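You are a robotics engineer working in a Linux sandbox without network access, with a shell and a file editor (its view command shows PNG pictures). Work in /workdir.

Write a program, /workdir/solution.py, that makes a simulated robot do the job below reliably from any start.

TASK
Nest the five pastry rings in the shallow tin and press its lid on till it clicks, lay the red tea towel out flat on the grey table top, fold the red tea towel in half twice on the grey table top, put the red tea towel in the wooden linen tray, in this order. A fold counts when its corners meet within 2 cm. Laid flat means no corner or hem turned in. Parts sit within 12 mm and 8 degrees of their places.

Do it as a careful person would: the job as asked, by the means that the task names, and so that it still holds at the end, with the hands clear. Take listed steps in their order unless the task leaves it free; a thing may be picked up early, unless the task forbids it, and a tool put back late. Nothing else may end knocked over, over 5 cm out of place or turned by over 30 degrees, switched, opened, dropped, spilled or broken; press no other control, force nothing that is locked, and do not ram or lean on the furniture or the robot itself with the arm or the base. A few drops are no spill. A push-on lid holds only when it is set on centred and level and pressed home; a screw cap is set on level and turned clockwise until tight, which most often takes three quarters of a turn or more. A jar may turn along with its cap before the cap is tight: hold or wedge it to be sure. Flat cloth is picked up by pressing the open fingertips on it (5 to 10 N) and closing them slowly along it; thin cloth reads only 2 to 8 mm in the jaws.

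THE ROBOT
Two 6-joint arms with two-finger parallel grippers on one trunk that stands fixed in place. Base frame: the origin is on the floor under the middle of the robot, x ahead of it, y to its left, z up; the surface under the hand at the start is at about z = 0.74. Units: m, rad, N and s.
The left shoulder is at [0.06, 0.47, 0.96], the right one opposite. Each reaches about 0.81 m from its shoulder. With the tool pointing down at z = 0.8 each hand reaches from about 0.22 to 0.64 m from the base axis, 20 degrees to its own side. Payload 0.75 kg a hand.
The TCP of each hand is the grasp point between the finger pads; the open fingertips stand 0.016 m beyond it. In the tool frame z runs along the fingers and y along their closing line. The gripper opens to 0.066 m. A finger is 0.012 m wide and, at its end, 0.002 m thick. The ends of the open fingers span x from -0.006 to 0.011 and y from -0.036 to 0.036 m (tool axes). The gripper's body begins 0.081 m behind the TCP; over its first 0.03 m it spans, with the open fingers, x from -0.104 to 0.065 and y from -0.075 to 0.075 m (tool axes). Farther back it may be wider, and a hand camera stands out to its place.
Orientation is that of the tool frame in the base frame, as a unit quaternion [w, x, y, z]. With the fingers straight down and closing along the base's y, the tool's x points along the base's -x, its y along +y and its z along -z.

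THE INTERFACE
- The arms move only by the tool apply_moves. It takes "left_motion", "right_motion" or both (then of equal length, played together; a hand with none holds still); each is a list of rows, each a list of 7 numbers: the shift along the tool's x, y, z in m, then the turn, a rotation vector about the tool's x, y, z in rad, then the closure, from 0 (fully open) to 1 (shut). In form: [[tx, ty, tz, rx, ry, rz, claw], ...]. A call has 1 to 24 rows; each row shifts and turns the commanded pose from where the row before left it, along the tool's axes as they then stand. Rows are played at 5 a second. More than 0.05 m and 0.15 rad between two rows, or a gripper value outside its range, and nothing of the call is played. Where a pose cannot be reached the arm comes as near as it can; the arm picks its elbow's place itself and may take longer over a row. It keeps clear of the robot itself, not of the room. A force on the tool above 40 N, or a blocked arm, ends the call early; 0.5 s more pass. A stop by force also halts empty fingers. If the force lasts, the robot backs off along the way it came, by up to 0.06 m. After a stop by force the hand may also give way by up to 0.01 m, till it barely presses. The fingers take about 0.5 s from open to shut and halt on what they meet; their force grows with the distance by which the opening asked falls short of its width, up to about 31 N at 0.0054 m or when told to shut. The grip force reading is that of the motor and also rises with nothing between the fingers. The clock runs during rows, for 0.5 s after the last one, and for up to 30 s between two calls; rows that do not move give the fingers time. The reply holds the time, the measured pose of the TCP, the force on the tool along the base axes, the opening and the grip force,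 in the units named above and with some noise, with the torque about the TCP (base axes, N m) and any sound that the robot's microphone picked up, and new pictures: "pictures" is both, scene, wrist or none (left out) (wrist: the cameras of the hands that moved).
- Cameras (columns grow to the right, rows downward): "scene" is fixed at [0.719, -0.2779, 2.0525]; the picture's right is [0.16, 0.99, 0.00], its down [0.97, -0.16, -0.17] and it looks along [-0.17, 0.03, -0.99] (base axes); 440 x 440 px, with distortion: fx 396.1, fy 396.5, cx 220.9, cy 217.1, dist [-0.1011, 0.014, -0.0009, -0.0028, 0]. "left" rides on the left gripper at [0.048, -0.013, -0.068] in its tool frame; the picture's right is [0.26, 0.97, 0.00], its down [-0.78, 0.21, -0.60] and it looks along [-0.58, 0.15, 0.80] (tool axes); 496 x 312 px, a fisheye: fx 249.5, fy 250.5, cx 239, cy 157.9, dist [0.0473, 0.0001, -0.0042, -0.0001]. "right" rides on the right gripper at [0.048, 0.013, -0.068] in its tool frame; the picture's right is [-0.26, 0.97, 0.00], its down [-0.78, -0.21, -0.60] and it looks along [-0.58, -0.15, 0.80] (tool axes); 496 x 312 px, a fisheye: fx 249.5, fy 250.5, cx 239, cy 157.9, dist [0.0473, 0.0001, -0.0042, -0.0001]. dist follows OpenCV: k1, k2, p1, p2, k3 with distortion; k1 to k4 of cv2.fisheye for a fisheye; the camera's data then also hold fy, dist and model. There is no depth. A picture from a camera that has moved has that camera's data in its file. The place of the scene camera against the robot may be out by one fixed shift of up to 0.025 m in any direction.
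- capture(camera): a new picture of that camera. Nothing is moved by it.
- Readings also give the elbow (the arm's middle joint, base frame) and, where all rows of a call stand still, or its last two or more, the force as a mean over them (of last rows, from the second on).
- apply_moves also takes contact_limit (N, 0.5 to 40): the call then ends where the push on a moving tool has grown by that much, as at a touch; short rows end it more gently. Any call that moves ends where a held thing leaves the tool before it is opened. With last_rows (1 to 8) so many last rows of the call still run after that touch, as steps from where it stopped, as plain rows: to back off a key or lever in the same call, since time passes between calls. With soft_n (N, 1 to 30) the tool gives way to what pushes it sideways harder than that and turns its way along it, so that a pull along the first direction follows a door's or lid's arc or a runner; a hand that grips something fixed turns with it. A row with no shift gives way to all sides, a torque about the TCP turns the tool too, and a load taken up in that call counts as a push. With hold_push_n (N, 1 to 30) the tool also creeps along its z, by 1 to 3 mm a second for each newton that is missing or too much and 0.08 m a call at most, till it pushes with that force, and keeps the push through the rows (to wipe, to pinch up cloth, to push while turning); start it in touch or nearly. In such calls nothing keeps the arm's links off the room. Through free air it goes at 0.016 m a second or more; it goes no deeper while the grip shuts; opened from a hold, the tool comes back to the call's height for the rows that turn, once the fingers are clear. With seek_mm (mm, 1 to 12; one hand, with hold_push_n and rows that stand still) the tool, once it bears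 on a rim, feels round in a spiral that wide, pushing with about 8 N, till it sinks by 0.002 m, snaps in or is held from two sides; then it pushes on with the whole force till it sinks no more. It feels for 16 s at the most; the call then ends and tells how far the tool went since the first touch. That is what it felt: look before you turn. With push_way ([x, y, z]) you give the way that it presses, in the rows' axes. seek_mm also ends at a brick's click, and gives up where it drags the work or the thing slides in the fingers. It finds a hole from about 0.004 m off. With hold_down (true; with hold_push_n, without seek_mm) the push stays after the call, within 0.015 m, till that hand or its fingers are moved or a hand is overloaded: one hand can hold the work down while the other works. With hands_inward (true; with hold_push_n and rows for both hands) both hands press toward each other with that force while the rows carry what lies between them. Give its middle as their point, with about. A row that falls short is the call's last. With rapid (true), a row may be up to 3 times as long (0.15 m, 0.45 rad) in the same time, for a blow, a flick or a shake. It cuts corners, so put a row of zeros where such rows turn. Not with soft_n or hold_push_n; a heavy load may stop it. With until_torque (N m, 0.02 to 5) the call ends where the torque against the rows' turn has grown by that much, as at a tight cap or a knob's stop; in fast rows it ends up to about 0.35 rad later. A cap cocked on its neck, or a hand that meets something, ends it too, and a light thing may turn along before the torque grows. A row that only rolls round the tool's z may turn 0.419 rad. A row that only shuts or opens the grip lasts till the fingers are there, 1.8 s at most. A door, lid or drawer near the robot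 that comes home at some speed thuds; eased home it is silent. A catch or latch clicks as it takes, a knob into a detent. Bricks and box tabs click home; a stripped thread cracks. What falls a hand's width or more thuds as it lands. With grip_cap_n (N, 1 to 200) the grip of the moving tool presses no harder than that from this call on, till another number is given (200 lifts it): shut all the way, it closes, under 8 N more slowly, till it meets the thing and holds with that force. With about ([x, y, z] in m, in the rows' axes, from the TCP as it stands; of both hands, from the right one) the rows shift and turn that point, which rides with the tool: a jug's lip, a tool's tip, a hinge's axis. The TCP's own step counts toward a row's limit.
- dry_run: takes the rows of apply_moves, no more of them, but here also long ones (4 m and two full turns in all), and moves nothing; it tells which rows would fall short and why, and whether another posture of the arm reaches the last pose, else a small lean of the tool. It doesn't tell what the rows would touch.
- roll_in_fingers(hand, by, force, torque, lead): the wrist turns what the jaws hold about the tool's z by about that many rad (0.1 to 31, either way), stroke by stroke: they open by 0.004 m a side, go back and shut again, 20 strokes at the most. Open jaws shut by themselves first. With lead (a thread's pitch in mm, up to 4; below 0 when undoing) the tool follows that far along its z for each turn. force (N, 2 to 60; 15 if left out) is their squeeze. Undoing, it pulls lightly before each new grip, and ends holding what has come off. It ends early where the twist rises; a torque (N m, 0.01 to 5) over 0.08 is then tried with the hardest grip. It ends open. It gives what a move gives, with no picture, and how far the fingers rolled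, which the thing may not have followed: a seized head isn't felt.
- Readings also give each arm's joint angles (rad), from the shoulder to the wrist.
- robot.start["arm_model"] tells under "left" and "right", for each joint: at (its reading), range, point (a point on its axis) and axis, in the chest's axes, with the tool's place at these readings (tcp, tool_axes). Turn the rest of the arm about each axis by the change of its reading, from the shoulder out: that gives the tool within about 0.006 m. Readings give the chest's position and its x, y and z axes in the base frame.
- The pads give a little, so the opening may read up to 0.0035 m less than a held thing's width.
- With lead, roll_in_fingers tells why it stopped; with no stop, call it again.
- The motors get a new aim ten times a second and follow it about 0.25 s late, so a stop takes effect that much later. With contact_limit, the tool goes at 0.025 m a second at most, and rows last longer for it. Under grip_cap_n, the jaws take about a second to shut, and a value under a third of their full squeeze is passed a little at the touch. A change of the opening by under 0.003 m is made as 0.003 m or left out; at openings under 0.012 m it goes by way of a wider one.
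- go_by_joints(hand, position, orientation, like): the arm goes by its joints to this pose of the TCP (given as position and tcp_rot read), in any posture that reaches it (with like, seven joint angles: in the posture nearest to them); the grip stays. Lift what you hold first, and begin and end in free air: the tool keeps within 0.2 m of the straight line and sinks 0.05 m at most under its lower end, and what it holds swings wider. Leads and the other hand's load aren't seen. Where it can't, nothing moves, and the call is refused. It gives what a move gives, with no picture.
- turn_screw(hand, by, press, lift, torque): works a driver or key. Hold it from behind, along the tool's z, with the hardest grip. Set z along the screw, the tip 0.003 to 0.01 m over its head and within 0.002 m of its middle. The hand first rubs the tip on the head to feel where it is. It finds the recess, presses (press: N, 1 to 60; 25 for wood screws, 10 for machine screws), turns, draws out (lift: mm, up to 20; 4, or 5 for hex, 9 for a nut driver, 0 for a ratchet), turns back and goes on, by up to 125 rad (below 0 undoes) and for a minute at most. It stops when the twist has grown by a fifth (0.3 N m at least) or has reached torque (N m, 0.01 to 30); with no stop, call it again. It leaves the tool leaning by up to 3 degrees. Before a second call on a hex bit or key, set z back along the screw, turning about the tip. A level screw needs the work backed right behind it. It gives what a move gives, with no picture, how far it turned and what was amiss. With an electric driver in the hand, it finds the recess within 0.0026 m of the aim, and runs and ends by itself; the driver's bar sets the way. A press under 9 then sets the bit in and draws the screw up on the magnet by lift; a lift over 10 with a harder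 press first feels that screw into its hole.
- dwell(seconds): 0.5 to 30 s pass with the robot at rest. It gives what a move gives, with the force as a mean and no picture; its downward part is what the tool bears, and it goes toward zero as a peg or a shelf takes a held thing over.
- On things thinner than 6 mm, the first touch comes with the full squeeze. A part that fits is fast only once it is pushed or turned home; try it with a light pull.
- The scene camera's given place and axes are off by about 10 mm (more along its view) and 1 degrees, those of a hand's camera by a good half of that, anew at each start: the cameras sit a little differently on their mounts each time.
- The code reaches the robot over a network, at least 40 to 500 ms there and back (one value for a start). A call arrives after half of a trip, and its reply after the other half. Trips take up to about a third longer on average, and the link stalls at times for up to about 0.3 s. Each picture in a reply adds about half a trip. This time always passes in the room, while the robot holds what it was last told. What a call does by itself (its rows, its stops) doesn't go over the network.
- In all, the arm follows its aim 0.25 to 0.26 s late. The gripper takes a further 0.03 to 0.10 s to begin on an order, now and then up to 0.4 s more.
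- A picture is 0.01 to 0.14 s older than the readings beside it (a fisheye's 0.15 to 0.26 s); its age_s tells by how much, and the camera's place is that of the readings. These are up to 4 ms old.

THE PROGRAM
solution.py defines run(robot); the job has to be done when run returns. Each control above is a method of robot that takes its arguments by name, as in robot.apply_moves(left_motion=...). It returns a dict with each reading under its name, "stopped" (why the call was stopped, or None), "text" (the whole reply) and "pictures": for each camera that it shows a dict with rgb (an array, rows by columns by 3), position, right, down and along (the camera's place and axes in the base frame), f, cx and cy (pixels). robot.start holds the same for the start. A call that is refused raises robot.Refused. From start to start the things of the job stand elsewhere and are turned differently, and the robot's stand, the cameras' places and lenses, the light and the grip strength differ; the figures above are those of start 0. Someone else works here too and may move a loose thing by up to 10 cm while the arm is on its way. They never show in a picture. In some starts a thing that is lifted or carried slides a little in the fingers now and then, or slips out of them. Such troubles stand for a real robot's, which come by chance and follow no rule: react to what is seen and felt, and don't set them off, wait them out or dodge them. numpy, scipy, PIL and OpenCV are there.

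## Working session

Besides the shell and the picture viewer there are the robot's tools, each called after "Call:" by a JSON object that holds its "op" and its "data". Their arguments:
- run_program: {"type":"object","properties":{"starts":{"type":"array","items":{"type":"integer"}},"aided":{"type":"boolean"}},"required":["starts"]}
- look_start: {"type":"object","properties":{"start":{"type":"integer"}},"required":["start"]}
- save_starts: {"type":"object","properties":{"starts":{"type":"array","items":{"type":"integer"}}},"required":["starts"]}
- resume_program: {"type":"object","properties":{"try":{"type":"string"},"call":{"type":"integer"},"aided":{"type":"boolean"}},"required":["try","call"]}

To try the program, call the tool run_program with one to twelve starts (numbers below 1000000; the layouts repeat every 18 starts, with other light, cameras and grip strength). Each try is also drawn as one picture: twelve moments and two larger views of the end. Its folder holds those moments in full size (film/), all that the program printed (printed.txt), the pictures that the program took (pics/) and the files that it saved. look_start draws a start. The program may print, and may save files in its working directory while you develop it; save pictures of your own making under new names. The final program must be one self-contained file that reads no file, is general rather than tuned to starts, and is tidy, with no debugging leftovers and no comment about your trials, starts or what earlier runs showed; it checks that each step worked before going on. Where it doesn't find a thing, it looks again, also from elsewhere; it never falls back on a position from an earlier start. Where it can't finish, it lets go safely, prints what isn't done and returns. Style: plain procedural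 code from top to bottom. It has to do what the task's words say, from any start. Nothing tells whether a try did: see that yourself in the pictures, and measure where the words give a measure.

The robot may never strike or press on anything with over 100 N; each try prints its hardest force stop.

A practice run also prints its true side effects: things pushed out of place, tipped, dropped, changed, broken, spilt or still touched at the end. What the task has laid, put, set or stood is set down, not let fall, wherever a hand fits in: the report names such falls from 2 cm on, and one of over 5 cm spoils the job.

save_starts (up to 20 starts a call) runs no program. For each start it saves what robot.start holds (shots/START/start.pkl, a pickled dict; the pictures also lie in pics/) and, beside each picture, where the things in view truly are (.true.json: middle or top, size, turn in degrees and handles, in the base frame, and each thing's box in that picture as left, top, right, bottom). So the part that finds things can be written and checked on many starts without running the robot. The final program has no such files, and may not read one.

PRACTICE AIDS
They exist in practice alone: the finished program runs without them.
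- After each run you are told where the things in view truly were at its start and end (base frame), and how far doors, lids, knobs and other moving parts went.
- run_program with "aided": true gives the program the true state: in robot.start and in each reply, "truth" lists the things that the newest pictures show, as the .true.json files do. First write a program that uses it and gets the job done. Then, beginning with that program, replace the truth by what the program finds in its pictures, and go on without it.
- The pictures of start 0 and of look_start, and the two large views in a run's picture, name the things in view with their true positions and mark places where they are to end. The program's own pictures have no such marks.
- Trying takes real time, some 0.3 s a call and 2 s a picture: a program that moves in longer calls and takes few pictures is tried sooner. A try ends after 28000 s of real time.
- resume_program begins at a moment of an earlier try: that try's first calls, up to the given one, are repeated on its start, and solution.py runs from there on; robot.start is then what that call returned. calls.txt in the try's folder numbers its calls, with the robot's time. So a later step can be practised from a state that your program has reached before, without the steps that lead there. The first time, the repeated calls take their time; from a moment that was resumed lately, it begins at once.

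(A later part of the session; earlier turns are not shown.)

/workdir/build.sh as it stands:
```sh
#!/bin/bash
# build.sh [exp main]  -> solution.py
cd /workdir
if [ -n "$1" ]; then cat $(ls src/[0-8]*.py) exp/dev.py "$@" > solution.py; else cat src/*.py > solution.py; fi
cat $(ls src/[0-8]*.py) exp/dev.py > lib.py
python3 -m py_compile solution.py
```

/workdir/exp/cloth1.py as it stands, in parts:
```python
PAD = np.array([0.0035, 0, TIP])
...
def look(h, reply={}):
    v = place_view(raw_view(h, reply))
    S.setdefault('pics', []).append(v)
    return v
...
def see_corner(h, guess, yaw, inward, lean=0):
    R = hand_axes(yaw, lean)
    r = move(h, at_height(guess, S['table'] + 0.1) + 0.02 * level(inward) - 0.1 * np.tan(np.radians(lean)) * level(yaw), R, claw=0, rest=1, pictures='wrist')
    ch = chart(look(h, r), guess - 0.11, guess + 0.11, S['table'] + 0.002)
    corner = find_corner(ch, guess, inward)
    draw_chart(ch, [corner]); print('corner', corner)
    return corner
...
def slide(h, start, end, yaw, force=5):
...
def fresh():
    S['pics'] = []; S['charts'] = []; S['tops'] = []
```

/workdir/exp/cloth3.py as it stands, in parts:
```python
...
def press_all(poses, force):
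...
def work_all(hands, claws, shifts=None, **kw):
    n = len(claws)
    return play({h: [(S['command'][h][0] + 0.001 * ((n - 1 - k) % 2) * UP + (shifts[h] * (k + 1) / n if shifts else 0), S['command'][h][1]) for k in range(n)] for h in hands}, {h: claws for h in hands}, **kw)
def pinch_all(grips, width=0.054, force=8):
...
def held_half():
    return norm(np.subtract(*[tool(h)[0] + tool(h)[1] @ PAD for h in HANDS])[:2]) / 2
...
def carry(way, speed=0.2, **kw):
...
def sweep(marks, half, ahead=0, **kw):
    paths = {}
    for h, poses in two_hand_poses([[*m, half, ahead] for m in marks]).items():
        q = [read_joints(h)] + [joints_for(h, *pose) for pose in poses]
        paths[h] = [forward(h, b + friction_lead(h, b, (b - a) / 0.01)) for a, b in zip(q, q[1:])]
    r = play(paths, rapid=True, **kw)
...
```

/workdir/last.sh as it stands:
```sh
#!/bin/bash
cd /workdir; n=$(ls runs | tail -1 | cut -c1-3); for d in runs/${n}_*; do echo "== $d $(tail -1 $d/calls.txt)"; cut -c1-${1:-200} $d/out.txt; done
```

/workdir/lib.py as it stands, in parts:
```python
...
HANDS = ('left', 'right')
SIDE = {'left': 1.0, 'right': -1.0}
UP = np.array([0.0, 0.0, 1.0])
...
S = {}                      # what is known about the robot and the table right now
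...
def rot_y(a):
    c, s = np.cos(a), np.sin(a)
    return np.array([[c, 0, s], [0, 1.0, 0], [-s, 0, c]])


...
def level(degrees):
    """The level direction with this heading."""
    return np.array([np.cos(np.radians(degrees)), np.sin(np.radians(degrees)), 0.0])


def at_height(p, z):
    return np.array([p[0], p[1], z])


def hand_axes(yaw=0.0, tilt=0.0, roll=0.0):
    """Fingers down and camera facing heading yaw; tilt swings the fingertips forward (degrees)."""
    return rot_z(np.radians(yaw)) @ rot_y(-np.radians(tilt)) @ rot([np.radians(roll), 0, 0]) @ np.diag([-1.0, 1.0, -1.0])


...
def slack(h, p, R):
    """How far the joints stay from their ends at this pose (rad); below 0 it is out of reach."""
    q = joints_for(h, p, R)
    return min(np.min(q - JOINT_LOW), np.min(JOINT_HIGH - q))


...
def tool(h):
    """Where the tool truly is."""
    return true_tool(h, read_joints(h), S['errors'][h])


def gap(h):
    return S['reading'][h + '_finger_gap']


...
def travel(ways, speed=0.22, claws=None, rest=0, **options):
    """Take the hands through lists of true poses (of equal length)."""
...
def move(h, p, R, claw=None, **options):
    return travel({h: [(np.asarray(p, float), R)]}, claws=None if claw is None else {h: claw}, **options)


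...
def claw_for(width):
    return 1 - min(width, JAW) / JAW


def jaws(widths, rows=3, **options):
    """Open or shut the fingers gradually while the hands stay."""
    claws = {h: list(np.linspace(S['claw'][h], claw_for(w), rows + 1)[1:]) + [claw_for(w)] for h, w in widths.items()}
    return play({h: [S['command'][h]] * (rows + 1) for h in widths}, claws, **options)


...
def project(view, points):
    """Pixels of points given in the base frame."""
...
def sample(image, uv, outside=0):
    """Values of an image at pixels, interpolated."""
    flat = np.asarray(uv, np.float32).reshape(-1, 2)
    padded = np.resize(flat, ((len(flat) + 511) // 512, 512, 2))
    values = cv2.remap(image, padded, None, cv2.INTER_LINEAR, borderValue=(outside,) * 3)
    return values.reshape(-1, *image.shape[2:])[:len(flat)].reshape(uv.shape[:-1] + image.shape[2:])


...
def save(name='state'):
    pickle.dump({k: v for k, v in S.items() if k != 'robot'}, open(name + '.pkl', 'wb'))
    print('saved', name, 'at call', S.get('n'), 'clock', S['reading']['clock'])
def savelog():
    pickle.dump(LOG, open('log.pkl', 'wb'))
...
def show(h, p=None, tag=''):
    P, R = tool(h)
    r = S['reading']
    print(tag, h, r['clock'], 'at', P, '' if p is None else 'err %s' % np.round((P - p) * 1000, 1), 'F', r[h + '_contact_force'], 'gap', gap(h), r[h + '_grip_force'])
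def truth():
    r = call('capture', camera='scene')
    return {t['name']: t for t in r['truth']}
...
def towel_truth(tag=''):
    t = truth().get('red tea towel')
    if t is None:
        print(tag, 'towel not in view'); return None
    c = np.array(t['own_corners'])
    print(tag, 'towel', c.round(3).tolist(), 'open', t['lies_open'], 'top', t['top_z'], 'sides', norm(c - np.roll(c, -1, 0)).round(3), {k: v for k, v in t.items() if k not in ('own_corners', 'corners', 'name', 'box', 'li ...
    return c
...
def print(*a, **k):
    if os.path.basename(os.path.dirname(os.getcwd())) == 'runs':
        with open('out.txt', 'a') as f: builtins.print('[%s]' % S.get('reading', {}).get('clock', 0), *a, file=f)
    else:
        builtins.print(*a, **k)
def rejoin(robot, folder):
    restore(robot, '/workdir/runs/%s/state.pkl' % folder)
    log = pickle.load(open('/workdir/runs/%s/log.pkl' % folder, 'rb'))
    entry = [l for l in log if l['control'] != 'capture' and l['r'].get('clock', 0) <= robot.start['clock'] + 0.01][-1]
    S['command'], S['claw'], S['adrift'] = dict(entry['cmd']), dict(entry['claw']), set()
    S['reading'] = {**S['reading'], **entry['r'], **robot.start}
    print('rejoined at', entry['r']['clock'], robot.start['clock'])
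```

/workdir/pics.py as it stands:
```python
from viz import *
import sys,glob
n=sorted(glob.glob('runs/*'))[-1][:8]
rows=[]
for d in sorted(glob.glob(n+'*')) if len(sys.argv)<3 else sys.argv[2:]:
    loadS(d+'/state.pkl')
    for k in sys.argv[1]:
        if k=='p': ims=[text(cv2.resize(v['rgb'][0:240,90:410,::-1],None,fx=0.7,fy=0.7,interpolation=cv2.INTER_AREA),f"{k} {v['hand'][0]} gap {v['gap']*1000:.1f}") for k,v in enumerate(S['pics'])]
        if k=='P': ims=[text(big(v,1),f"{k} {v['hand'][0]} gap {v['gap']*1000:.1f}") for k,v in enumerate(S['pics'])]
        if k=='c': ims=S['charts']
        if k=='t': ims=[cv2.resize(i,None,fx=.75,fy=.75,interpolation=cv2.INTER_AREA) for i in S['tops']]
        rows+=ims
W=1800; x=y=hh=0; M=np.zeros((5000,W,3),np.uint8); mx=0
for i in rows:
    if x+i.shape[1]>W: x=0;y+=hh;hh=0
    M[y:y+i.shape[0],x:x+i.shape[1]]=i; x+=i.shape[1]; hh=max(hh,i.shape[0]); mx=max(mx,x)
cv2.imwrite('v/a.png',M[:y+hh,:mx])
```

```bash
cd /workdir
cat exp/e18.py | head -24; cat > exp/e23.py <<'E'
def pairs(tag):
    t = truth().get('red tea towel')
    if t is None: print(tag, 'not seen'); return
    c = np.array(t['own_corners'])
    print(tag, 'A-D', ((c[0] - c[3]) * 1000).round(), 'B-C', ((c[1] - c[2]) * 1000).round(), 'C', c[2], 'D', c[3], 'top', t['top_z'], 'open', t['lies_open'], 'gaps', [gap(h) for h in HANDS])
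    return c
def tips(h):
    return tool(h)[0] + tool(h)[1] @ PAD
def run(robot):
    rejoin(robot, '023_start7'); fresh()
    z = S['table'] = 0.742; y = -0.12; S['lean'] = 0
    S['facing'] = {'left': -90, 'right': 90}
    travel({'left': [(np.array([0.3, 0.05, 0.86]), hand_axes(-90))], 'right': [(np.array([0.3, -0.28, 0.86]), hand_axes(90))]}, claws={h: 0 for h in HANDS})
    c = towel_truth('flat')
    grips = {}
    for h, k in (('left', 0), ('right', 1)):
        yaw = S['facing'][h]
        corner, a, b, score = see_corner(h, c[k] + [0.012, 0, 0], yaw, yaw / 2)
        if h == 'right': a, b = b, a
        p = corner + 0.012 * level(a) + 0.031 * level(b)
        p[0] = max(p[0], 0.256)
        print(h, 'corner', corner, 'truth', c[k], 'grip', p)
        grips[h] = (p, hand_axes(a))
    pinch_all(grips)
    c = pairs('pinched'); print(c[0] - tips('left'), c[1] - tips('right'))
    half = held_half(); print(half)
    carry([((0.36, y, z + 0.2), half, 0), ((0.36, y, z + 0.5), half, 0), ((0.27, y, z + 0.5), half, 0), ((0.26, y, z + 0.48), half, 0)], rest=10)
    c = pairs('hang'); print(c[0] - tips('left'), c[1] - tips('right')); save('hang')
    sweep([(0.26 + d, y, z + u) for d, u in ((0.02, .476), (0.05, .46), (0.08, .435), (.12, .398), (.16, .356), (.2, .315), (.24, .275), (.27, .245), (.285, .235), (.29, .23))], half, 0)
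    c = pairs('half laid'); look('left'); look('right'); save('turn')
    x = (c[2, 0] + c[3, 0]) / 2
    carry([((x + 0.2, y, z + 0.21), half, 0), ((x + 0.13, y, z + 0.15), half, 0), ((x + 0.08, y, z + 0.09), half, 0)], speed=0.15, rest=1)
    c = pairs('near'); look('left'); look('right'); save('near')
    goal = {h: at_height(c[k], z + 0.02) + [0.03, -0.012 * SIDE[h], 0] for h, k in (('left', 3), ('right', 2))}
    R = {h: hand_axes(S['facing'][h]) for h in HANDS}
    travel({h: [(goal[h] + 0.025 * UP - R[h] @ PAD, R[h]), (goal[h] - R[h] @ PAD, R[h])] for h in HANDS}, speed=0.08, rest=1)
    c = pairs('over'); look('left'); look('right'); save('over')
    jaws({h: 0.05 for h in HANDS}, rows=3)
    c = pairs('opened'); look('left'); look('right')
    travel({h: [(tool(h)[0] + 0.08 * UP, tool(h)[1])] for h in HANDS}, speed=0.12)
    c = pairs('fold 1'); look('left'); look('right')
    save(); savelog()
E
./build.sh exp/cloth1.py exp/cloth2.py exp/cloth3.py exp/cloth4.py exp/view.py exp/e23.py
```

```text
def run(robot):
    restore(robot, '/workdir/runs/021_start7/flat.pkl'); fresh()
    z = S['table'] = 0.742; y = -0.12
    move('right', [0.35, -0.28, 0.95], hand_axes(60))
    c = towel_truth('flat')
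    slide('left', at_height(c[0], z) + [0.018, -0.014, 0], c[0] + [-0.012, -0.012, 0], 0)
    c = towel_truth('flat')
    pinch_all({'right': grip_between(c[1], c[2], 0.014, 'right'), 'left': grip_between(c[0], c[3], 0.014, 'left')})
    c = towel_truth('pinched'); save('mid')
    half = held_half(); print(half)
    carry([((0.46, y, z + 0.15), half, 0), ((0.44, y, z + 0.3), half, 0)], rest=4)
    c = towel_truth('hang'); save('mid_hang')
    carry([((0.435, -0.04, z + 0.33), half, 90), ((0.435, 0.03, z + 0.28), half, 90)], rest=4)
    c = towel_truth('turned')
    carry([((0.435, -0.05, z + 0.225), half, 90), ((0.44, -0.12, z + 0.14), half, 90), ((0.44, -0.215, z + 0.02), half, 90)], rest=1, speed=0.15)
    c = towel_truth('laid')
    let_go()
    c = towel_truth('fold 1')
    overview('top')
    c = towel_truth('fold 1'); save('half')
    S['lean'] = 16
    move('right', [0.4, -0.26, 0.95], hand_axes(70))
    a, b = (c[0] + c[3]) / 2, (c[1] + c[2]) / 2
    if a[0] > b[0]: a, b = b, a
```

Call:
{"op": "resume_program", "data": {"try": "023_start7", "call": 94, "aided": true}}

```text
start 7: the program ran to its end; ended at 247 s after 37 calls; force stops 1, the hardest at 40 N; side effects: none; picture: runs/028_start7/film.png
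truly, at the start (base frame, m): shallow tin middle [0.401, 0.094, 0.759], turned -3.0 degrees; purple pastry ring middle [0.465, 0.269, 0.767], turned 14.0 degrees; blue pastry ring middle [0.29, 0.167, 0.767], turned -96.0 degrees; green pastry ring middle [0.25, 0.262, 0.767], turned -18.0 degrees; yellow pastry ring middle [0.323, 0.269, 0.767], turned -131.0 degrees; red pastry ring middle [0.487, 0.156, 0.767], turned 73.0 degrees; deep tin lid middle [0.595, 0.187, 0.775], turned 37.0 degrees; red tea towel middle [0.437, -0.121, 0.757], its own corners [[0.315, -0.047, 0.77], [0.35, -0.241, 0.741], [0.578, -0.209, 0.755], [0.561, -0.054, 0.741]], 25% lying open; grey table top top [0.598, -0.123, 0.74], turned -90.0 degrees; linen tray top [0.422, -0.475, 0.746], turned -81.0 degrees; pastry board middle [0.378, 0.187, 0.746], turned -90.0 degrees; wooden coaster middle [0.614, 0.172, 0.744], turned -68.0 degrees; wooden linen tray middle [0.422, -0.475, 0.757], turned -81.0 degrees; blue washing tub middle [0.632, 0.391, 0.772], turned -90.0 degrees
truly, at the end (base frame, m): shallow tin middle [0.401, 0.094, 0.759], turned -3.0 degrees; purple pastry ring middle [0.465, 0.269, 0.767], turned 14.0 degrees; blue pastry ring middle [0.29, 0.167, 0.767], turned -96.0 degrees; green pastry ring middle [0.25, 0.262, 0.767], turned -18.0 degrees; yellow pastry ring middle [0.323, 0.269, 0.767], turned -131.0 degrees; red pastry ring middle [0.487, 0.156, 0.767], turned 73.0 degrees; deep tin lid middle [0.595, 0.187, 0.775], turned 37.0 degrees; red tea towel middle [0.483, -0.128, 0.741], its own corners [[0.225, 0.056, 0.741], [0.221, -0.294, 0.741], [0.731, -0.308, 0.743], [0.735, 0.045, 0.741]], 100% lying open; grey table top top [0.598, -0.123, 0.74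], turned -90.0 degrees; linen tray top [0.422, -0.475, 0.746], turned -81.0 degrees; icing leaflet middle [0.887, -0.353, 0.873], turned -90.0 degrees; wooden coaster middle [0.614, 0.172, 0.744], turned -68.0 degrees; pastry board middle [0.378, 0.187, 0.746], turned -90.0 degrees; blue washing tub middle [0.632, 0.391, 0.772], turned -90.0 degrees; candle leaflet middle [0.887, 0.107, 0.873], turned -90.0 degrees; wooden linen tray middle [0.422, -0.475, 0.757], turned -81.0 degrees
```

```bash
cd /workdir && ./last.sh | grep -v "carried"; python3 pics.py p
```

```text
== runs/028_start7 131 246.3 s capture
[184.0] rejoined at 183.7 184.0
[188.4] flat towel [[0.225, 0.056, 0.741], [0.222, -0.294, 0.741], [0.731, -0.308, 0.743], [0.735, 0.045, 0.741]] open 1.0 top 0.751 sides [0.35  0.509 0.353 0.51 ] {}
[190.8] corner (array([0.226 , 0.0578, 0.744 ]), np.float64(-90.00340688149292), np.float64(2.3710109309509324), np.float64(0.9687221337064958))
[190.8] left corner [0.226  0.0578 0.744 ] truth [0.225 0.056 0.741] grip [0.257  0.0471 0.744 ]
[193.1] corner (array([ 0.2277, -0.291 ,  0.744 ]), np.float64(0.034873763509177765), np.float64(87.945599006315), np.float64(0.9713784014504758))
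[193.1] right corner [ 0.2277 -0.291   0.744 ] truth [ 0.222 -0.294  0.741] grip [ 0.2591 -0.279   0.744 ]
[200.4] a move fell short: out of reach
[200.4] press left 200.4 at [0.2569 0.0429 0.7659] err [-0.1 -0.8  5.9] F [0.3, -0.9, 2.7] gap 0.054 0.1
[200.4] press right 200.4 at [ 0.2594 -0.2766  0.7615] err [ 0.2 -1.   1.5] F [1.0, -0.4, 2.3] gap 0.054 0.0
[204.8] shut left 204.8 at [0.2566 0.0439 0.765 ] err [-0.4  0.2  5. ] F [-1.0, 0.3, 2.2] gap 0.0 19.3
[204.8] shut right 204.8 at [ 0.258  -0.2769  0.7611] err [-1.2 -1.4  1.1] F [1.7, 1.5, 0.7] gap 0.0 19.1
[206.9] lifted left 206.9 at [0.2584 0.0418 0.7906] err [ 1.4 -1.8 30.6] F [-0.3, -0.6, -4.7] gap 0.0 19.4
[206.9] lifted right 206.9 at [ 0.2564 -0.278   0.7781] err [-2.8 -2.4 18.1] F [0.4, 0.1, -5.2] gap 0.0 19.2
[206.9] pinched A-D [-510.   11.    0.] B-C [-510.   14.   -2.] C [ 0.731 -0.308  0.743] D [0.735 0.045 0.741] top 0.75 open 1.0 gaps [0.0, 0.0]
[206.9] [-0.0335  0.0108 -0.0336] [-0.0351 -0.0124 -0.0211]
[206.9] 0.16339298378602124
[206.9] least slack [np.float64(0.12), np.float64(0.1)]
[216.0] hang A-D [-510.   11.    0.] B-C [-510.   14.   -2.] C [ 0.731 -0.308  0.743] D [0.735 0.045 0.741] top 0.75 open 1.0 gaps [0.0, 0.0]
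[216.0] [-0.0336  0.0107 -0.487 ] [-0.0391 -0.0124 -0.4756]
[216.0] saved hang at call 134 clock 216.0
[216.0] least slack [np.float64(0.14), np.float64(0.12)]
[219.4] half laid A-D [-510.   11.    0.] B-C [-510.   14.   -2.] C [ 0.731 -0.308  0.743] D [0.735 0.045 0.741] top 0.75 open 1.0 gaps [0.0, 0.0]
[219.4] saved turn at call 135 clock 219.4
[219.4] least slack [np.float64(-0.09), np.float64(-0.05)]
[232.6] near A-D [-510.   11.    0.] B-C [-510.   14.   -2.] C [ 0.731 -0.308  0.743] D [0.735 0.045 0.741] top 0.75 open 1.0 gaps [0.0, 0.0]
[232.6] saved near at call 137 clock 232.6
[236.1] a move fell short: stopped in row 5 (left hand): the force on the tool passed its limit at 40 N (the readings are from after the stop); the commanded pose is now the measured one
[236.1] over A-D [-510.   11.    0.] B-C [-510.   14.   -2.] C [ 0.731 -0.308  0.743] D [0.735 0.045 0.741] top 0.75 open 1.0 gaps [0.0, 0.0]
[236.1] saved over at call 138 clock 236.1
[240.6] opened A-D [-510.   11.    0.] B-C [-510.   14.   -2.] C [ 0.731 -0.308  0.743] D [0.735 0.045 0.741] top 0.75 open 1.0 gaps [0.0499, 0.0499]
[244.8] fold 1 A-D [-510.   11.    0.] B-C [-510.   14.   -2.] C [ 0.731 -0.308  0.743] D [0.735 0.045 0.741] top 0.75 open 1.0 gaps [0.0499, 0.0499]
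[244.8] saved state at call 140 clock 244.8
```

View /workdir/v/a.png

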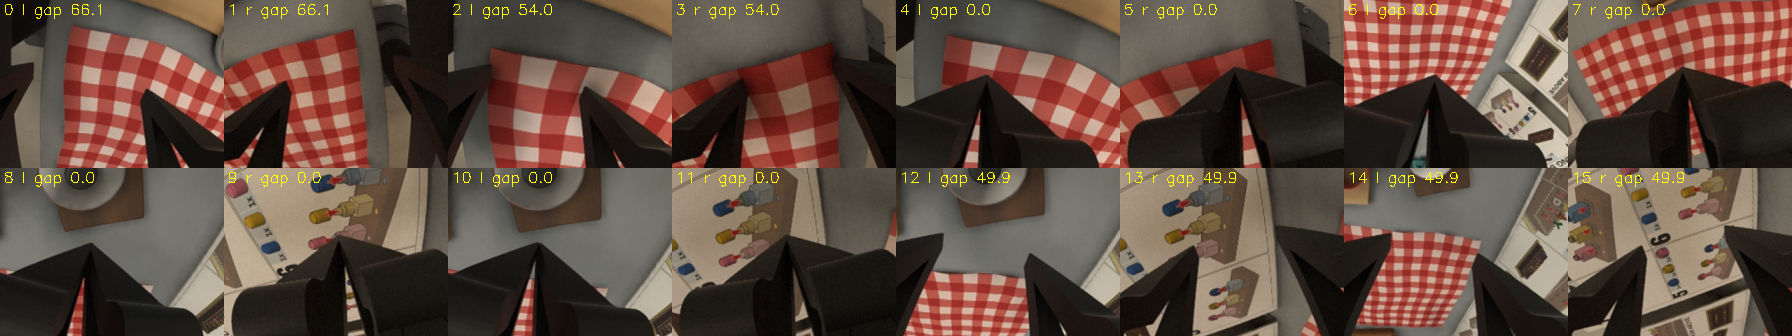

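```bash
cd /workdir && grep -h "towel\|saved" runs/021_start7/out.txt | cut -c1-200 | head -8; grep -h "towel\|saved" runs/023_start7/out.txt | cut -c1-200 | head -4; sed -n 80,95p runs/023_start7/calls.txt
```

```text
[139.5] swung towel [[0.53, 0.047, 1.013], [0.521, -0.3, 0.99], [0.759, -0.303, 0.743], [0.771, 0.048, 0.741]] open 0.51 top 1.035 sides [0.348 0.343 0.351 0.363] {}
[145.2] laid towel [[0.289, 0.049, 0.743], [0.268, -0.295, 0.741], [0.731, -0.308, 0.743], [0.735, 0.045, 0.741]] open 0.94 top 0.763 sides [0.345 0.463 0.353 0.446] {}
[157.7] end towel [[0.252, 0.057, 0.741], [0.221, -0.291, 0.741], [0.731, -0.308, 0.743], [0.735, 0.045, 0.741]] open 0.98 top 0.759 sides [0.349 0.51  0.353 0.483] {}
[169.9] flat towel [[0.252, 0.057, 0.741], [0.221, -0.291, 0.741], [0.731, -0.308, 0.743], [0.735, 0.045, 0.741]] open 0.98 top 0.759 sides [0.349 0.51  0.353 0.483] {}
[169.9] saved flat at call 76 clock 169.9
[212.0] pinched towel [[0.244, 0.052, 0.741], [0.24, -0.302, 0.741], [0.696, -0.312, 0.743], [0.707, 0.041, 0.741]] open 0.91 top 0.783 sides [0.354 0.456 0.353 0.463] {}
[212.0] saved mid at call 95 clock 212.0
[216.9] hang towel [[0.438, 0.044, 0.782], [0.419, -0.308, 0.799], [0.432, -0.295, 0.801], [0.448, 0.055, 0.814]] open 0.07 top 1.055 sides [0.353 0.018 0.351 0.035] {}
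[174.2] flat towel [[0.252, 0.057, 0.741], [0.221, -0.291, 0.741], [0.731, -0.308, 0.743], [0.735, 0.045, 0.741]] open 0.98 top 0.759 sides [0.349 0.51  0.353 0.483] {}
[183.7] flat towel [[0.225, 0.056, 0.741], [0.222, -0.294, 0.741], [0.731, -0.308, 0.743], [0.735, 0.045, 0.741]] open 1.0 top 0.751 sides [0.35  0.509 0.353 0.51 ] {}
[207.9] pinched towel [[0.263, 0.075, 0.741], [0.239, -0.279, 0.741], [0.701, -0.308, 0.743], [0.709, 0.044, 0.741]] open 0.91 top 0.78 sides [0.355 0.463 0.352 0.447] {}
[207.9] saved mid at call 91 clock 207.9
80 156.0 s apply_moves
81 157.7 s apply_moves
82 158.0 s capture
83 159.3 s go_by_joints
84 162.6 s apply_moves
85 167.1 s apply_moves
86 169.9 s apply_moves
87 170.7 s capture
88 174.2 s apply_moves
89 174.6 s capture
90 177.9 s apply_moves
91 179.8 s apply_moves
92 182.0 s apply_moves
93 183.7 s apply_moves
94 184.0 s capture
95 188.3 s apply_moves
```

```bash
cd /workdir && python3 - <<'E'
s=open('exp/e23.py').read()
s=s.replace("""    travel({'left': [(np.array([0.3, 0.05""","""    move('right', [0.3, -0.28, 0.86], hand_axes(0))
    c = towel_truth('flat')
    for h, k in (('left', 0), ('right', 1)):
        p = at_height(c[k], z) + [0.03, -0.014 * SIDE[h], 0]
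        slide(h, p, p + [0.028, 0, 0], 0)
    travel({'left': [(np.array([0.3, 0.05""")
s=s.replace("    half = held_half(); print(half)\n","    half = held_half(); print(half)\n    if min(gap(h) for h in HANDS) < 0.001: save(); savelog(); return\n")
s=s.replace("p[0] = max(p[0], 0.256)","p[0] = max(p[0], 0.27)")
open('exp/e23.py','w').write(s)
E
./build.sh exp/cloth1.py exp/cloth2.py exp/cloth3.py exp/cloth4.py exp/view.py exp/e23.py
```

```text
(no output)
```

Call:
{"op": "resume_program", "data": {"try": "023_start7", "call": 94, "aided": true}}

```text
start 7: the program ran to its end; ended at 267 s after 53 calls; force stops 0; side effects: none; picture: runs/029_start7/film.png
truly, at the start (base frame, m): shallow tin middle [0.401, 0.094, 0.759], turned -3.0 degrees; purple pastry ring middle [0.465, 0.269, 0.767], turned 14.0 degrees; blue pastry ring middle [0.29, 0.167, 0.767], turned -96.0 degrees; green pastry ring middle [0.25, 0.262, 0.767], turned -18.0 degrees; yellow pastry ring middle [0.323, 0.269, 0.767], turned -131.0 degrees; red pastry ring middle [0.487, 0.156, 0.767], turned 73.0 degrees; deep tin lid middle [0.595, 0.187, 0.775], turned 37.0 degrees; red tea towel middle [0.437, -0.121, 0.757], its own corners [[0.315, -0.047, 0.77], [0.35, -0.241, 0.741], [0.578, -0.209, 0.755], [0.561, -0.054, 0.741]], 25% lying open; grey table top top [0.598, -0.123, 0.74], turned -90.0 degrees; linen tray top [0.422, -0.475, 0.746], turned -81.0 degrees; pastry board middle [0.378, 0.187, 0.746], turned -90.0 degrees; wooden coaster middle [0.614, 0.172, 0.744], turned -68.0 degrees; wooden linen tray middle [0.422, -0.475, 0.757], turned -81.0 degrees; blue washing tub middle [0.632, 0.391, 0.772], turned -90.0 degrees
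truly, at the end (base frame, m): shallow tin middle [0.401, 0.094, 0.759], turned -3.0 degrees; purple pastry ring middle [0.465, 0.269, 0.767], turned 14.0 degrees; blue pastry ring middle [0.29, 0.167, 0.767], turned -96.0 degrees; green pastry ring middle [0.25, 0.262, 0.767], turned -18.0 degrees; yellow pastry ring middle [0.323, 0.269, 0.767], turned -131.0 degrees; red pastry ring middle [0.487, 0.156, 0.767], turned 73.0 degrees; deep tin lid middle [0.595, 0.187, 0.775], turned 37.0 degrees; red tea towel middle [0.382, -0.125, 0.743], its own corners [[0.301, 0.051, 0.743], [0.267, -0.296, 0.742], [0.265, -0.293, 0.741], [0.282, 0.058, 0.741]], 49% lying open; grey table top top [0.598, -0.123, 0.74], turned -90.0 degrees; linen tray top [0.422, -0.475, 0.746], turned -81.0 degrees; pastry board middle [0.378, 0.187, 0.746], turned -90.0 degrees; wooden linen tray middle [0.422, -0.475, 0.757], turned -81.0 degrees; wooden coaster middle [0.614, 0.172, 0.744], turned -68.0 degrees
```

```bash
cd /workdir && ./last.sh | grep -v "carried\|slide\|shut\|slack"; python3 pics.py p
```

```text
== runs/029_start7 147 267.0 s capture
[184.0] rejoined at 183.7 184.0
[187.6] flat towel [[0.225, 0.056, 0.741], [0.222, -0.294, 0.741], [0.731, -0.308, 0.743], [0.735, 0.045, 0.741]] open 1.0 top 0.751 sides [0.35  0.509 0.353 0.51 ] {}
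[208.2] flat towel [[0.242, 0.056, 0.741], [0.234, -0.296, 0.741], [0.731, -0.308, 0.743], [0.735, 0.045, 0.741]] open 0.99 top 0.758 sides [0.352 0.497 0.353 0.493] {}
[210.6] corner (array([0.2431, 0.0582, 0.744 ]), np.float64(-95.74597325435744), np.float64(-1.4702671102802123), np.float64(0.9573554943859349))
[210.6] left corner [0.2431 0.0582 0.744 ] truth [0.242 0.056 0.741] grip [0.2729 0.0455 0.744 ]
[212.8] corner (array([ 0.24  , -0.2932,  0.744 ]), np.float64(1.4831436988580484), np.float64(89.99769679380482), np.float64(0.9707503341670327))
[212.8] right corner [ 0.24   -0.2932  0.744 ] truth [ 0.234 -0.296  0.741] grip [ 0.271  -0.2804  0.744 ]
[223.0] press left 223.0 at [0.275  0.0374 0.7599] err [ 2.4 -4.6 -0.1] F [-0.1, 0.1, 13.4] gap 0.054 0.1
[223.0] press right 223.0 at [ 0.2731 -0.2757  0.7601] err [2.1 1.2 0.1] F [-3.8, -6.2, 15.6] gap 0.0536 0.0
[235.4] lifted left 235.4 at [0.2727 0.0431 0.7794] err [ 0.2  1.1 19.4] F [3.0, -6.7, -4.7] gap 0.0023 19.4
[235.4] lifted right 235.4 at [ 0.2721 -0.2761  0.7804] err [ 1.1  0.8 20.4] F [4.3, 4.5, -4.7] gap 0.0023 25.0
[235.4] pinched A-D [-467.    9.    4.] B-C [-469.   12.    3.] C [ 0.725 -0.307  0.743] D [0.731 0.045 0.741] top 0.779 open 0.95 gaps [0.0023, 0.0023]
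[235.4] [-0.0091  0.0074 -0.0184] [-0.0161 -0.0154 -0.0184]
[235.4] 0.1631007472013261
[244.3] hang A-D [ -7.  -4. 442.] B-C [-34.   2. 442.] C [ 0.286 -0.297  0.756] D [0.27  0.051 0.758] top 1.234 open 0.08 gaps [0.0023, 0.0023]
[244.3] [ 0.0025  0.0055 -0.0229] [-0.0071 -0.0112 -0.0232]
[244.3] saved hang at call 150 clock 244.3
[247.9] half laid A-D [270. -12. 201.] B-C [264.  -6. 205.] C [ 0.265 -0.293  0.741] D [0.282 0.058 0.743] top 0.977 open 0.59 gaps [0.0023, 0.0023]
[247.9] saved turn at call 151 clock 247.9
[253.1] near A-D [68. -7. 69.] B-C [67. -3. 73.] C [ 0.266 -0.294  0.741] D [0.282 0.058 0.743] top 0.844 open 0.49 gaps [0.0023, 0.0023]
[253.1] saved near at call 152 clock 253.1
[257.9] over A-D [24. -5. -1.] B-C [11. -3.  3.] C [ 0.265 -0.294  0.741] D [0.282 0.058 0.744] top 0.775 open 0.49 gaps [0.0023, 0.0023]
[257.9] saved over at call 153 clock 257.9
[261.5] opened A-D [19. -7.  2.] B-C [ 3. -3.  1.] C [ 0.264 -0.293  0.741] D [0.282 0.058 0.741] top 0.763 open 0.49 gaps [0.0502, 0.05]
[265.4] fold 1 A-D [19. -7.  2.] B-C [ 2. -3.  1.] C [ 0.265 -0.293  0.741] D [0.282 0.058 0.741] top 0.763 open 0.49 gaps [0.0502, 0.05]
[265.4] saved state at call 155 clock 265.4
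```

View /workdir/v/a.png

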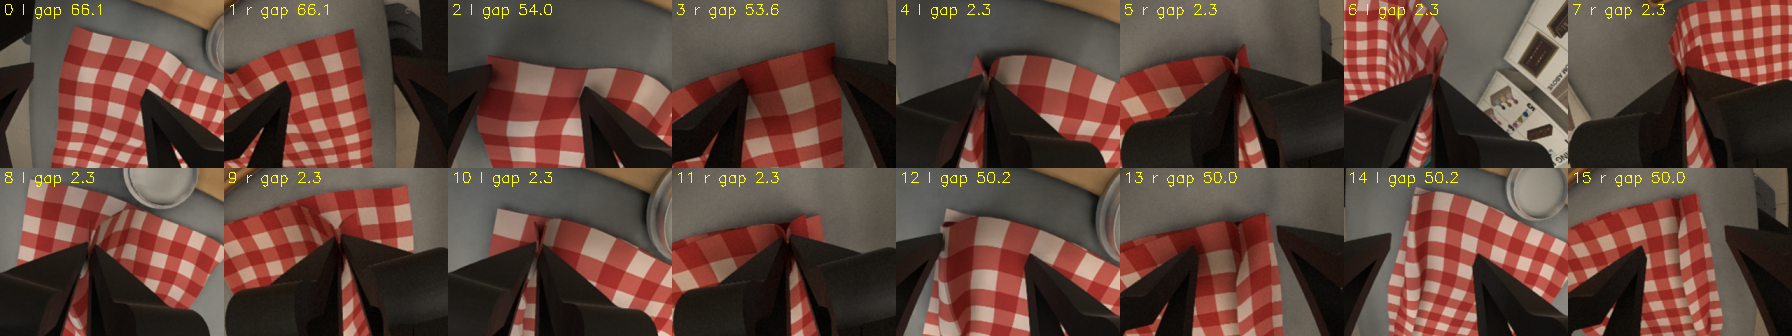

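```bash
cd /workdir && grep -n " 25[2-4]\." runs/029_start7/calls.txt; cat > exp/cloth5.py <<'E'
def pairs(tag):
    t = truth().get('red tea towel')
    if t is None: print(tag, 'not seen'); return
    c = np.array(t['own_corners'])
    print(tag, 'A-D', ((c[0] - c[3]) * 1000).round(), 'B-C', ((c[1] - c[2]) * 1000).round(), 'C', c[2], 'D', c[3], 'top', t['top_z'], 'open', t['lies_open'], 'mid', t['middle'][:2], 'gaps', [gap(h) for h in HANDS])
    return c
def tips(h):
    return tool(h)[0] + tool(h)[1] @ PAD
def variant():
    n = int(open('/workdir/variant').read()); open('/workdir/variant', 'w').write(str(n + 1)); print('variant', n)
    return n
def snap(low=(0.22, -0.34), high=(0.6, 0.1)):
    move('left', [0.3, 0.2, 0.98], hand_axes(-60), claw=0)
    v = look('right', move('right', [0.34, -0.13, 0.99], hand_axes(0, -20), claw=0, rest=2, pictures='wrist'))
    x, y = np.meshgrid(np.arange(high[0], low[0], -0.001), np.arange(high[1], low[1], -0.001), indexing='ij')
    S['tops'].append(np.ascontiguousarray(sample(v['rgb'], project(v, np.stack([x, y, 0 * x + S['table'] + 0.002], -1)))[:, :, ::-1]))
def go_tips(ways, **kw):
    return travel({h: [(p - R @ PAD, R) for p, R in way] for h, way in ways.items()}, **kw)
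def unpinch_both(outward, width=0.066, force=3):
    press_all({h: (at_height(tool(h)[0], S['table'] - (tool(h)[1] @ PAD)[2] + 0.002), tool(h)[1]) for h in HANDS}, force)
    for h in HANDS: show(h, None, 'pressed'); look(h)
    work_all(HANDS, [claw_for(w) for w in np.linspace(0.004, width, 9)[1:]] + [claw_for(width)], {h: outward * width / 2 for h in HANDS})
E
cat > exp/e24.py <<'E'
def run(robot):
    rejoin(robot, '029_start7'); fresh(); n = variant()
    z = S['table']
    c = pairs('near')
    corner = {h: at_height(c[k], z) + [0.003, -0.012 * SIDE[h], 0] for h, k in (('left', 3), ('right', 2))}
    def way(*marks):
        out = {}
        for h in HANDS:
            out[h] = []
            for d, u, roll in marks:
                p = corner[h] + [d, 0, u]
                for tilt in range(0, 40, 2):
                    R = rot_y(np.radians(roll)) @ hand_axes(S['facing'][h], tilt)
                    if slack(h, p - R @ PAD, R) > 0.05: break
                out[h].append((p, R))
        return out
    if n == 0:
        go_tips(way((0.05, 0.045, 0)), speed=0.08, rest=2)
        pairs('over'); look('left'); look('right')
        jaws({h: 0.05 for h in HANDS}, rows=1)
    elif n == 1:
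        go_tips(way((0.055, 0.04, 35), (0.045, 0.015, 35), (0.045, 0.005, 0)), speed=0.08, rest=1)
        pairs('over'); look('left'); look('right')
        unpinch_both(np.array([-1.0, 0, 0]))
    elif n == 2:
        go_tips(way((0.045, 0.04, 0), (0.04, 0.022, 0), (0.06, 0.005, 0), (0.045, 0.004, 0)), speed=0.06, rest=1)
        pairs('over'); look('left'); look('right')
        unpinch_both(np.array([-1.0, 0, 0]))
    elif n == 3:
        go_tips(way((0.055, 0.04, 35), (0.045, 0.022, 35)), speed=0.08, rest=1)
        pairs('over'); look('left'); look('right')
        jaws({h: 0.05 for h in HANDS}, rows=1)
    c = pairs('opened')
    travel({h: [(tool(h)[0] + 0.08 * UP, tool(h)[1])] for h in HANDS}, speed=0.12)
    c = pairs('fold 1'); look('left'); look('right'); snap()
    save(); savelog()
E
echo 0 > variant; ./build.sh exp/cloth[1-5].py exp/view.py exp/e24.py
```

```text
132:132 253.1 s apply_moves
133:133 253.5 s capture
134:134 254.1 s capture
135:135 254.6 s capture
```

Call:
{"op": "resume_program", "data": {"try": "029_start7", "call": 132, "aided": true}}

```text
start 7: the program crashed; ended at 254 s after 1 calls; force stops 0; side effects: gingham is still touched; picture: runs/030_start7/film.png
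truly, at the start (base frame, m): shallow tin middle [0.401, 0.094, 0.759], turned -3.0 degrees; purple pastry ring middle [0.465, 0.269, 0.767], turned 14.0 degrees; blue pastry ring middle [0.29, 0.167, 0.767], turned -96.0 degrees; green pastry ring middle [0.25, 0.262, 0.767], turned -18.0 degrees; yellow pastry ring middle [0.323, 0.269, 0.767], turned -131.0 degrees; red pastry ring middle [0.487, 0.156, 0.767], turned 73.0 degrees; deep tin lid middle [0.595, 0.187, 0.775], turned 37.0 degrees; red tea towel middle [0.437, -0.121, 0.757], its own corners [[0.315, -0.047, 0.77], [0.35, -0.241, 0.741], [0.578, -0.209, 0.755], [0.561, -0.054, 0.741]], 25% lying open; grey table top top [0.598, -0.123, 0.74], turned -90.0 degrees; linen tray top [0.422, -0.475, 0.746], turned -81.0 degrees; pastry board middle [0.378, 0.187, 0.746], turned -90.0 degrees; wooden coaster middle [0.614, 0.172, 0.744], turned -68.0 degrees; wooden linen tray middle [0.422, -0.475, 0.757], turned -81.0 degrees; blue washing tub middle [0.632, 0.391, 0.772], turned -90.0 degrees
truly, at the end (base frame, m): shallow tin middle [0.401, 0.094, 0.759], turned -3.0 degrees; purple pastry ring middle [0.465, 0.269, 0.767], turned 14.0 degrees; blue pastry ring middle [0.29, 0.167, 0.767], turned -96.0 degrees; green pastry ring middle [0.25, 0.262, 0.767], turned -18.0 degrees; yellow pastry ring middle [0.323, 0.269, 0.767], turned -131.0 degrees; red pastry ring middle [0.487, 0.156, 0.767], turned 73.0 degrees; deep tin lid middle [0.595, 0.187, 0.775], turned 37.0 degrees; red tea towel middle [0.396, -0.126, 0.757], its own corners [[0.35, 0.051, 0.812], [0.333, -0.297, 0.814], [0.266, -0.294, 0.741], [0.282, 0.058, 0.743]], 49% lying open; grey table top top [0.598, -0.123, 0.74],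 turned -90.0 degrees; linen tray top [0.422, -0.475, 0.746], turned -81.0 degrees; pastry board middle [0.378, 0.187, 0.746], turned -90.0 degrees; wooden linen tray middle [0.422, -0.475, 0.757], turned -81.0 degrees; wooden coaster middle [0.614, 0.172, 0.744], turned -68.0 degrees
Traceback (most recent call last):
  File "solution.py", line 913, in run
    c = pairs('near')
  File "solution.py", line 868, in pairs
    print(tag, 'A-D', ((c[0] - c[3]) * 1000).round(), 'B-C', ((c[1] - c[2]) * 1000).round(), 'C', c[2], 'D', c[3], 'top', t['top_z'], 'open', t['lies_open'], 'mid', t['middle'][:2], 'gaps', [gap(h) for h in HANDS])
                                                                                                                                                                     ~^^^^^^^^^^
KeyError: 'middle'
```

Call:
{"op": "resume_program", "data": {"try": "029_start7", "call": 132, "aided": true}}

```text
start 7: the program crashed; ended at 254 s after 1 calls; force stops 0; side effects: gingham is still touched; picture: runs/031_start7/film.png
truly, at the start (base frame, m): shallow tin middle [0.401, 0.094, 0.759], turned -3.0 degrees; purple pastry ring middle [0.465, 0.269, 0.767], turned 14.0 degrees; blue pastry ring middle [0.29, 0.167, 0.767], turned -96.0 degrees; green pastry ring middle [0.25, 0.262, 0.767], turned -18.0 degrees; yellow pastry ring middle [0.323, 0.269, 0.767], turned -131.0 degrees; red pastry ring middle [0.487, 0.156, 0.767], turned 73.0 degrees; deep tin lid middle [0.595, 0.187, 0.775], turned 37.0 degrees; red tea towel middle [0.437, -0.121, 0.757], its own corners [[0.315, -0.047, 0.77], [0.35, -0.241, 0.741], [0.578, -0.209, 0.755], [0.561, -0.054, 0.741]], 25% lying open; grey table top top [0.598, -0.123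, 0.74], turned -90.0 degrees; linen tray top [0.422, -0.475, 0.746], turned -81.0 degrees; pastry board middle [0.378, 0.187, 0.746], turned -90.0 degrees; wooden coaster middle [0.614, 0.172, 0.744], turned -68.0 degrees; wooden linen tray middle [0.422, -0.475, 0.757], turned -81.0 degrees; blue washing tub middle [0.632, 0.391, 0.772], turned -90.0 degrees
truly, at the end (base frame, m): shallow tin middle [0.401, 0.094, 0.759], turned -3.0 degrees; purple pastry ring middle [0.465, 0.269, 0.767], turned 14.0 degrees; blue pastry ring middle [0.29, 0.167, 0.767], turned -96.0 degrees; green pastry ring middle [0.25, 0.262, 0.767], turned -18.0 degrees; yellow pastry ring middle [0.323, 0.269, 0.767], turned -131.0 degrees; red pastry ring middle [0.487, 0.156, 0.767], turned 73.0 degrees; deep tin lid middle [0.595, 0.187, 0.775], turned 37.0 degrees; red tea towel middle [0.396, -0.126, 0.757], its own corners [[0.35, 0.051, 0.812], [0.333, -0.297, 0.814], [0.266, -0.294, 0.741], [0.282, 0.058, 0.743]], 49% lying open; grey table top top [0.598, -0.123, 0.74], turned -90.0 degrees; linen tray top [0.422, -0.475, 0.746], turned -81.0 degrees; pastry board middle [0.378, 0.187, 0.746], turned -90.0 degrees; wooden linen tray middle [0.422, -0.475, 0.757], turned -81.0 degrees; wooden coaster middle [0.614, 0.172, 0.744], turned -68.0 degrees
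Traceback (most recent call last):
  File "solution.py", line 913, in run
    c = pairs('near')
  File "solution.py", line 868, in pairs
    print(tag, 'A-D', ((c[0] - c[3]) * 1000).round(), 'B-C', ((c[1] - c[2]) * 1000).round(), 'C', c[2], 'D', c[3], 'top', t['top_z'], 'open', t['lies_open'], 'mid', t['middle'][:2], 'gaps', [gap(h) for h in HANDS])
                                                                                                                                                                     ~^^^^^^^^^^
KeyError: 'middle'
```

Call:
{"op": "resume_program", "data": {"try": "029_start7", "call": 132, "aided": true}}

```text
start 7: the program crashed; ended at 254 s after 1 calls; force stops 0; side effects: gingham is still touched; picture: runs/032_start7/film.png
truly, at the start (base frame, m): shallow tin middle [0.401, 0.094, 0.759], turned -3.0 degrees; purple pastry ring middle [0.465, 0.269, 0.767], turned 14.0 degrees; blue pastry ring middle [0.29, 0.167, 0.767], turned -96.0 degrees; green pastry ring middle [0.25, 0.262, 0.767], turned -18.0 degrees; yellow pastry ring middle [0.323, 0.269, 0.767], turned -131.0 degrees; red pastry ring middle [0.487, 0.156, 0.767], turned 73.0 degrees; deep tin lid middle [0.595, 0.187, 0.775], turned 37.0 degrees; red tea towel middle [0.437, -0.121, 0.757], its own corners [[0.315, -0.047, 0.77], [0.35, -0.241, 0.741], [0.578, -0.209, 0.755], [0.561, -0.054, 0.741]], 25% lying open; grey table top top [0.598, -0.123, 0.74], turned -90.0 degrees; linen tray top [0.422, -0.475, 0.746], turned -81.0 degrees; pastry board middle [0.378, 0.187, 0.746], turned -90.0 degrees; wooden coaster middle [0.614, 0.172, 0.744], turned -68.0 degrees; wooden linen tray middle [0.422, -0.475, 0.757], turned -81.0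 degrees; blue washing tub middle [0.632, 0.391, 0.772], turned -90.0 degrees
truly, at the end (base frame, m): shallow tin middle [0.401, 0.094, 0.759], turned -3.0 degrees; purple pastry ring middle [0.465, 0.269, 0.767], turned 14.0 degrees; blue pastry ring middle [0.29, 0.167, 0.767], turned -96.0 degrees; green pastry ring middle [0.25, 0.262, 0.767], turned -18.0 degrees; yellow pastry ring middle [0.323, 0.269, 0.767], turned -131.0 degrees; red pastry ring middle [0.487, 0.156, 0.767], turned 73.0 degrees; deep tin lid middle [0.595, 0.187, 0.775], turned 37.0 degrees; red tea towel middle [0.396, -0.126, 0.757], its own corners [[0.35, 0.051, 0.812], [0.333, -0.297, 0.814], [0.266, -0.294, 0.741], [0.282, 0.058, 0.743]], 49% lying open; grey table top top [0.598, -0.123, 0.74], turned -90.0 degrees; linen tray top [0.422, -0.475, 0.746], turned -81.0 degrees; pastry board middle [0.378, 0.187, 0.746], turned -90.0 degrees; wooden linen tray middle [0.422, -0.475, 0.757], turned -81.0 degrees; wooden coaster middle [0.614, 0.172, 0.744], turned -68.0 degrees
Traceback (most recent call last):
  File "solution.py", line 913, in run
    c = pairs('near')
  File "solution.py", line 868, in pairs
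    print(tag, 'A-D', ((c[0] - c[3]) * 1000).round(), 'B-C', ((c[1] - c[2]) * 1000).round(), 'C', c[2], 'D', c[3], 'top', t['top_z'], 'open', t['lies_open'], 'mid', t['middle'][:2], 'gaps', [gap(h) for h in HANDS])
                                                                                                                                                                     ~^^^^^^^^^^
KeyError: 'middle'
```

Call:
{"op": "resume_program", "data": {"try": "029_start7", "call": 132, "aided": true}}

```text
start 7: the program crashed; ended at 254 s after 1 calls; force stops 0; side effects: gingham is still touched; picture: runs/033_start7/film.png
truly, at the start (base frame, m): shallow tin middle [0.401, 0.094, 0.759], turned -3.0 degrees; purple pastry ring middle [0.465, 0.269, 0.767], turned 14.0 degrees; blue pastry ring middle [0.29, 0.167, 0.767], turned -96.0 degrees; green pastry ring middle [0.25, 0.262, 0.767], turned -18.0 degrees; yellow pastry ring middle [0.323, 0.269, 0.767], turned -131.0 degrees; red pastry ring middle [0.487, 0.156, 0.767], turned 73.0 degrees; deep tin lid middle [0.595, 0.187, 0.775], turned 37.0 degrees; red tea towel middle [0.437, -0.121, 0.757], its own corners [[0.315, -0.047, 0.77], [0.35, -0.241, 0.741], [0.578, -0.209, 0.755], [0.561, -0.054, 0.741]], 25% lying open; grey table top top [0.598, -0.123, 0.74], turned -90.0 degrees; linen tray top [0.422, -0.475, 0.746], turned -81.0 degrees; pastry board middle [0.378, 0.187, 0.746], turned -90.0 degrees; wooden coaster middle [0.614, 0.172, 0.744], turned -68.0 degrees; wooden linen tray middle [0.422, -0.475, 0.757], turned -81.0 degrees; blue washing tub middle [0.632, 0.391, 0.772], turned -90.0 degrees
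truly, at the end (base frame, m): shallow tin middle [0.401, 0.094, 0.759], turned -3.0 degrees; purple pastry ring middle [0.465, 0.269, 0.767], turned 14.0 degrees; blue pastry ring middle [0.29, 0.167, 0.767], turned -96.0 degrees; green pastry ring middle [0.25, 0.262, 0.767], turned -18.0 degrees; yellow pastry ring middle [0.323, 0.269, 0.767], turned -131.0 degrees; red pastry ring middle [0.487, 0.156, 0.767], turned 73.0 degrees; deep tin lid middle [0.595, 0.187, 0.775], turned 37.0 degrees; red tea towel middle [0.396, -0.126, 0.757], its own corners [[0.35, 0.051, 0.812], [0.333, -0.297, 0.814], [0.266, -0.294, 0.741], [0.282, 0.058, 0.743]], 49% lying open; grey table top top [0.598, -0.123, 0.74], turned -90.0 degrees; linen tray top [0.422, -0.475, 0.746], turned -81.0 degrees; pastry board middle [0.378, 0.187, 0.746], turned -90.0 degrees; wooden linen tray middle [0.422, -0.475, 0.757], turned -81.0 degrees; wooden coaster middle [0.614, 0.172, 0.744], turned -68.0 degrees
Traceback (most recent call last):
  File "solution.py", line 913, in run
    c = pairs('near')
  File "solution.py", line 868, in pairs
    print(tag, 'A-D', ((c[0] - c[3]) * 1000).round(), 'B-C', ((c[1] - c[2]) * 1000).round(), 'C', c[2], 'D', c[3], 'top', t['top_z'], 'open', t['lies_open'], 'mid', t['middle'][:2], 'gaps', [gap(h) for h in HANDS])
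                                                                                                                                                                     ~^^^^^^^^^^
KeyError: 'middle'
```

```bash
cd /workdir && for d in runs/03[0-3]*; do grep -v "rejoin\|saved\|near" $d/out.txt | cut -c1-220; done; python3 pics.py t runs/03[0-3]*
```

```text
[253.1] variant 0
[253.1] variant 1
[253.1] variant 2
[253.1] variant 3Traceback (most recent call last):
  File "/workdir/pics.py", line 6, in <module>
    loadS(d+'/state.pkl')
    ~~~~~^^^^^^^^^^^^^^^^
  File "/workdir/viz.py", line 21, in loadS
    S.clear(); S.update(pickle.load(open(path,'rb')))
                                    ~~~~^^^^^^^^^^^
FileNotFoundError: [Errno 2] No such file or directory: 'runs/030_start7/state.pkl'
```

View /workdir/v/a.png

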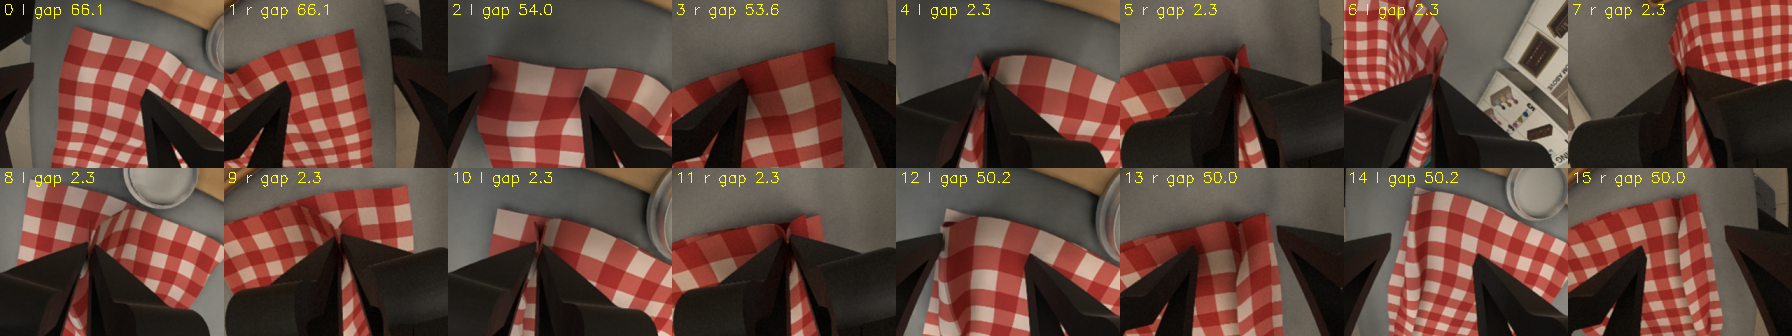

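```bash
cd /workdir && sed -i "s/t\['middle'\]/t['centre']/" exp/cloth5.py && grep -o '"[a-z_]*":' shots/7/pics/000_scene.true.json | sort | uniq | tr '\n' ' '; echo 0 > variant; ./build.sh exp/cloth[1-5].py exp/view.py exp/e24.py
```

```text
"box": "centre": "corners": "foot_top_z": "lies_open": "name": "own_corners": "size": "things": "tilt": "time_s": "top": "top_z": "yaw": 
```

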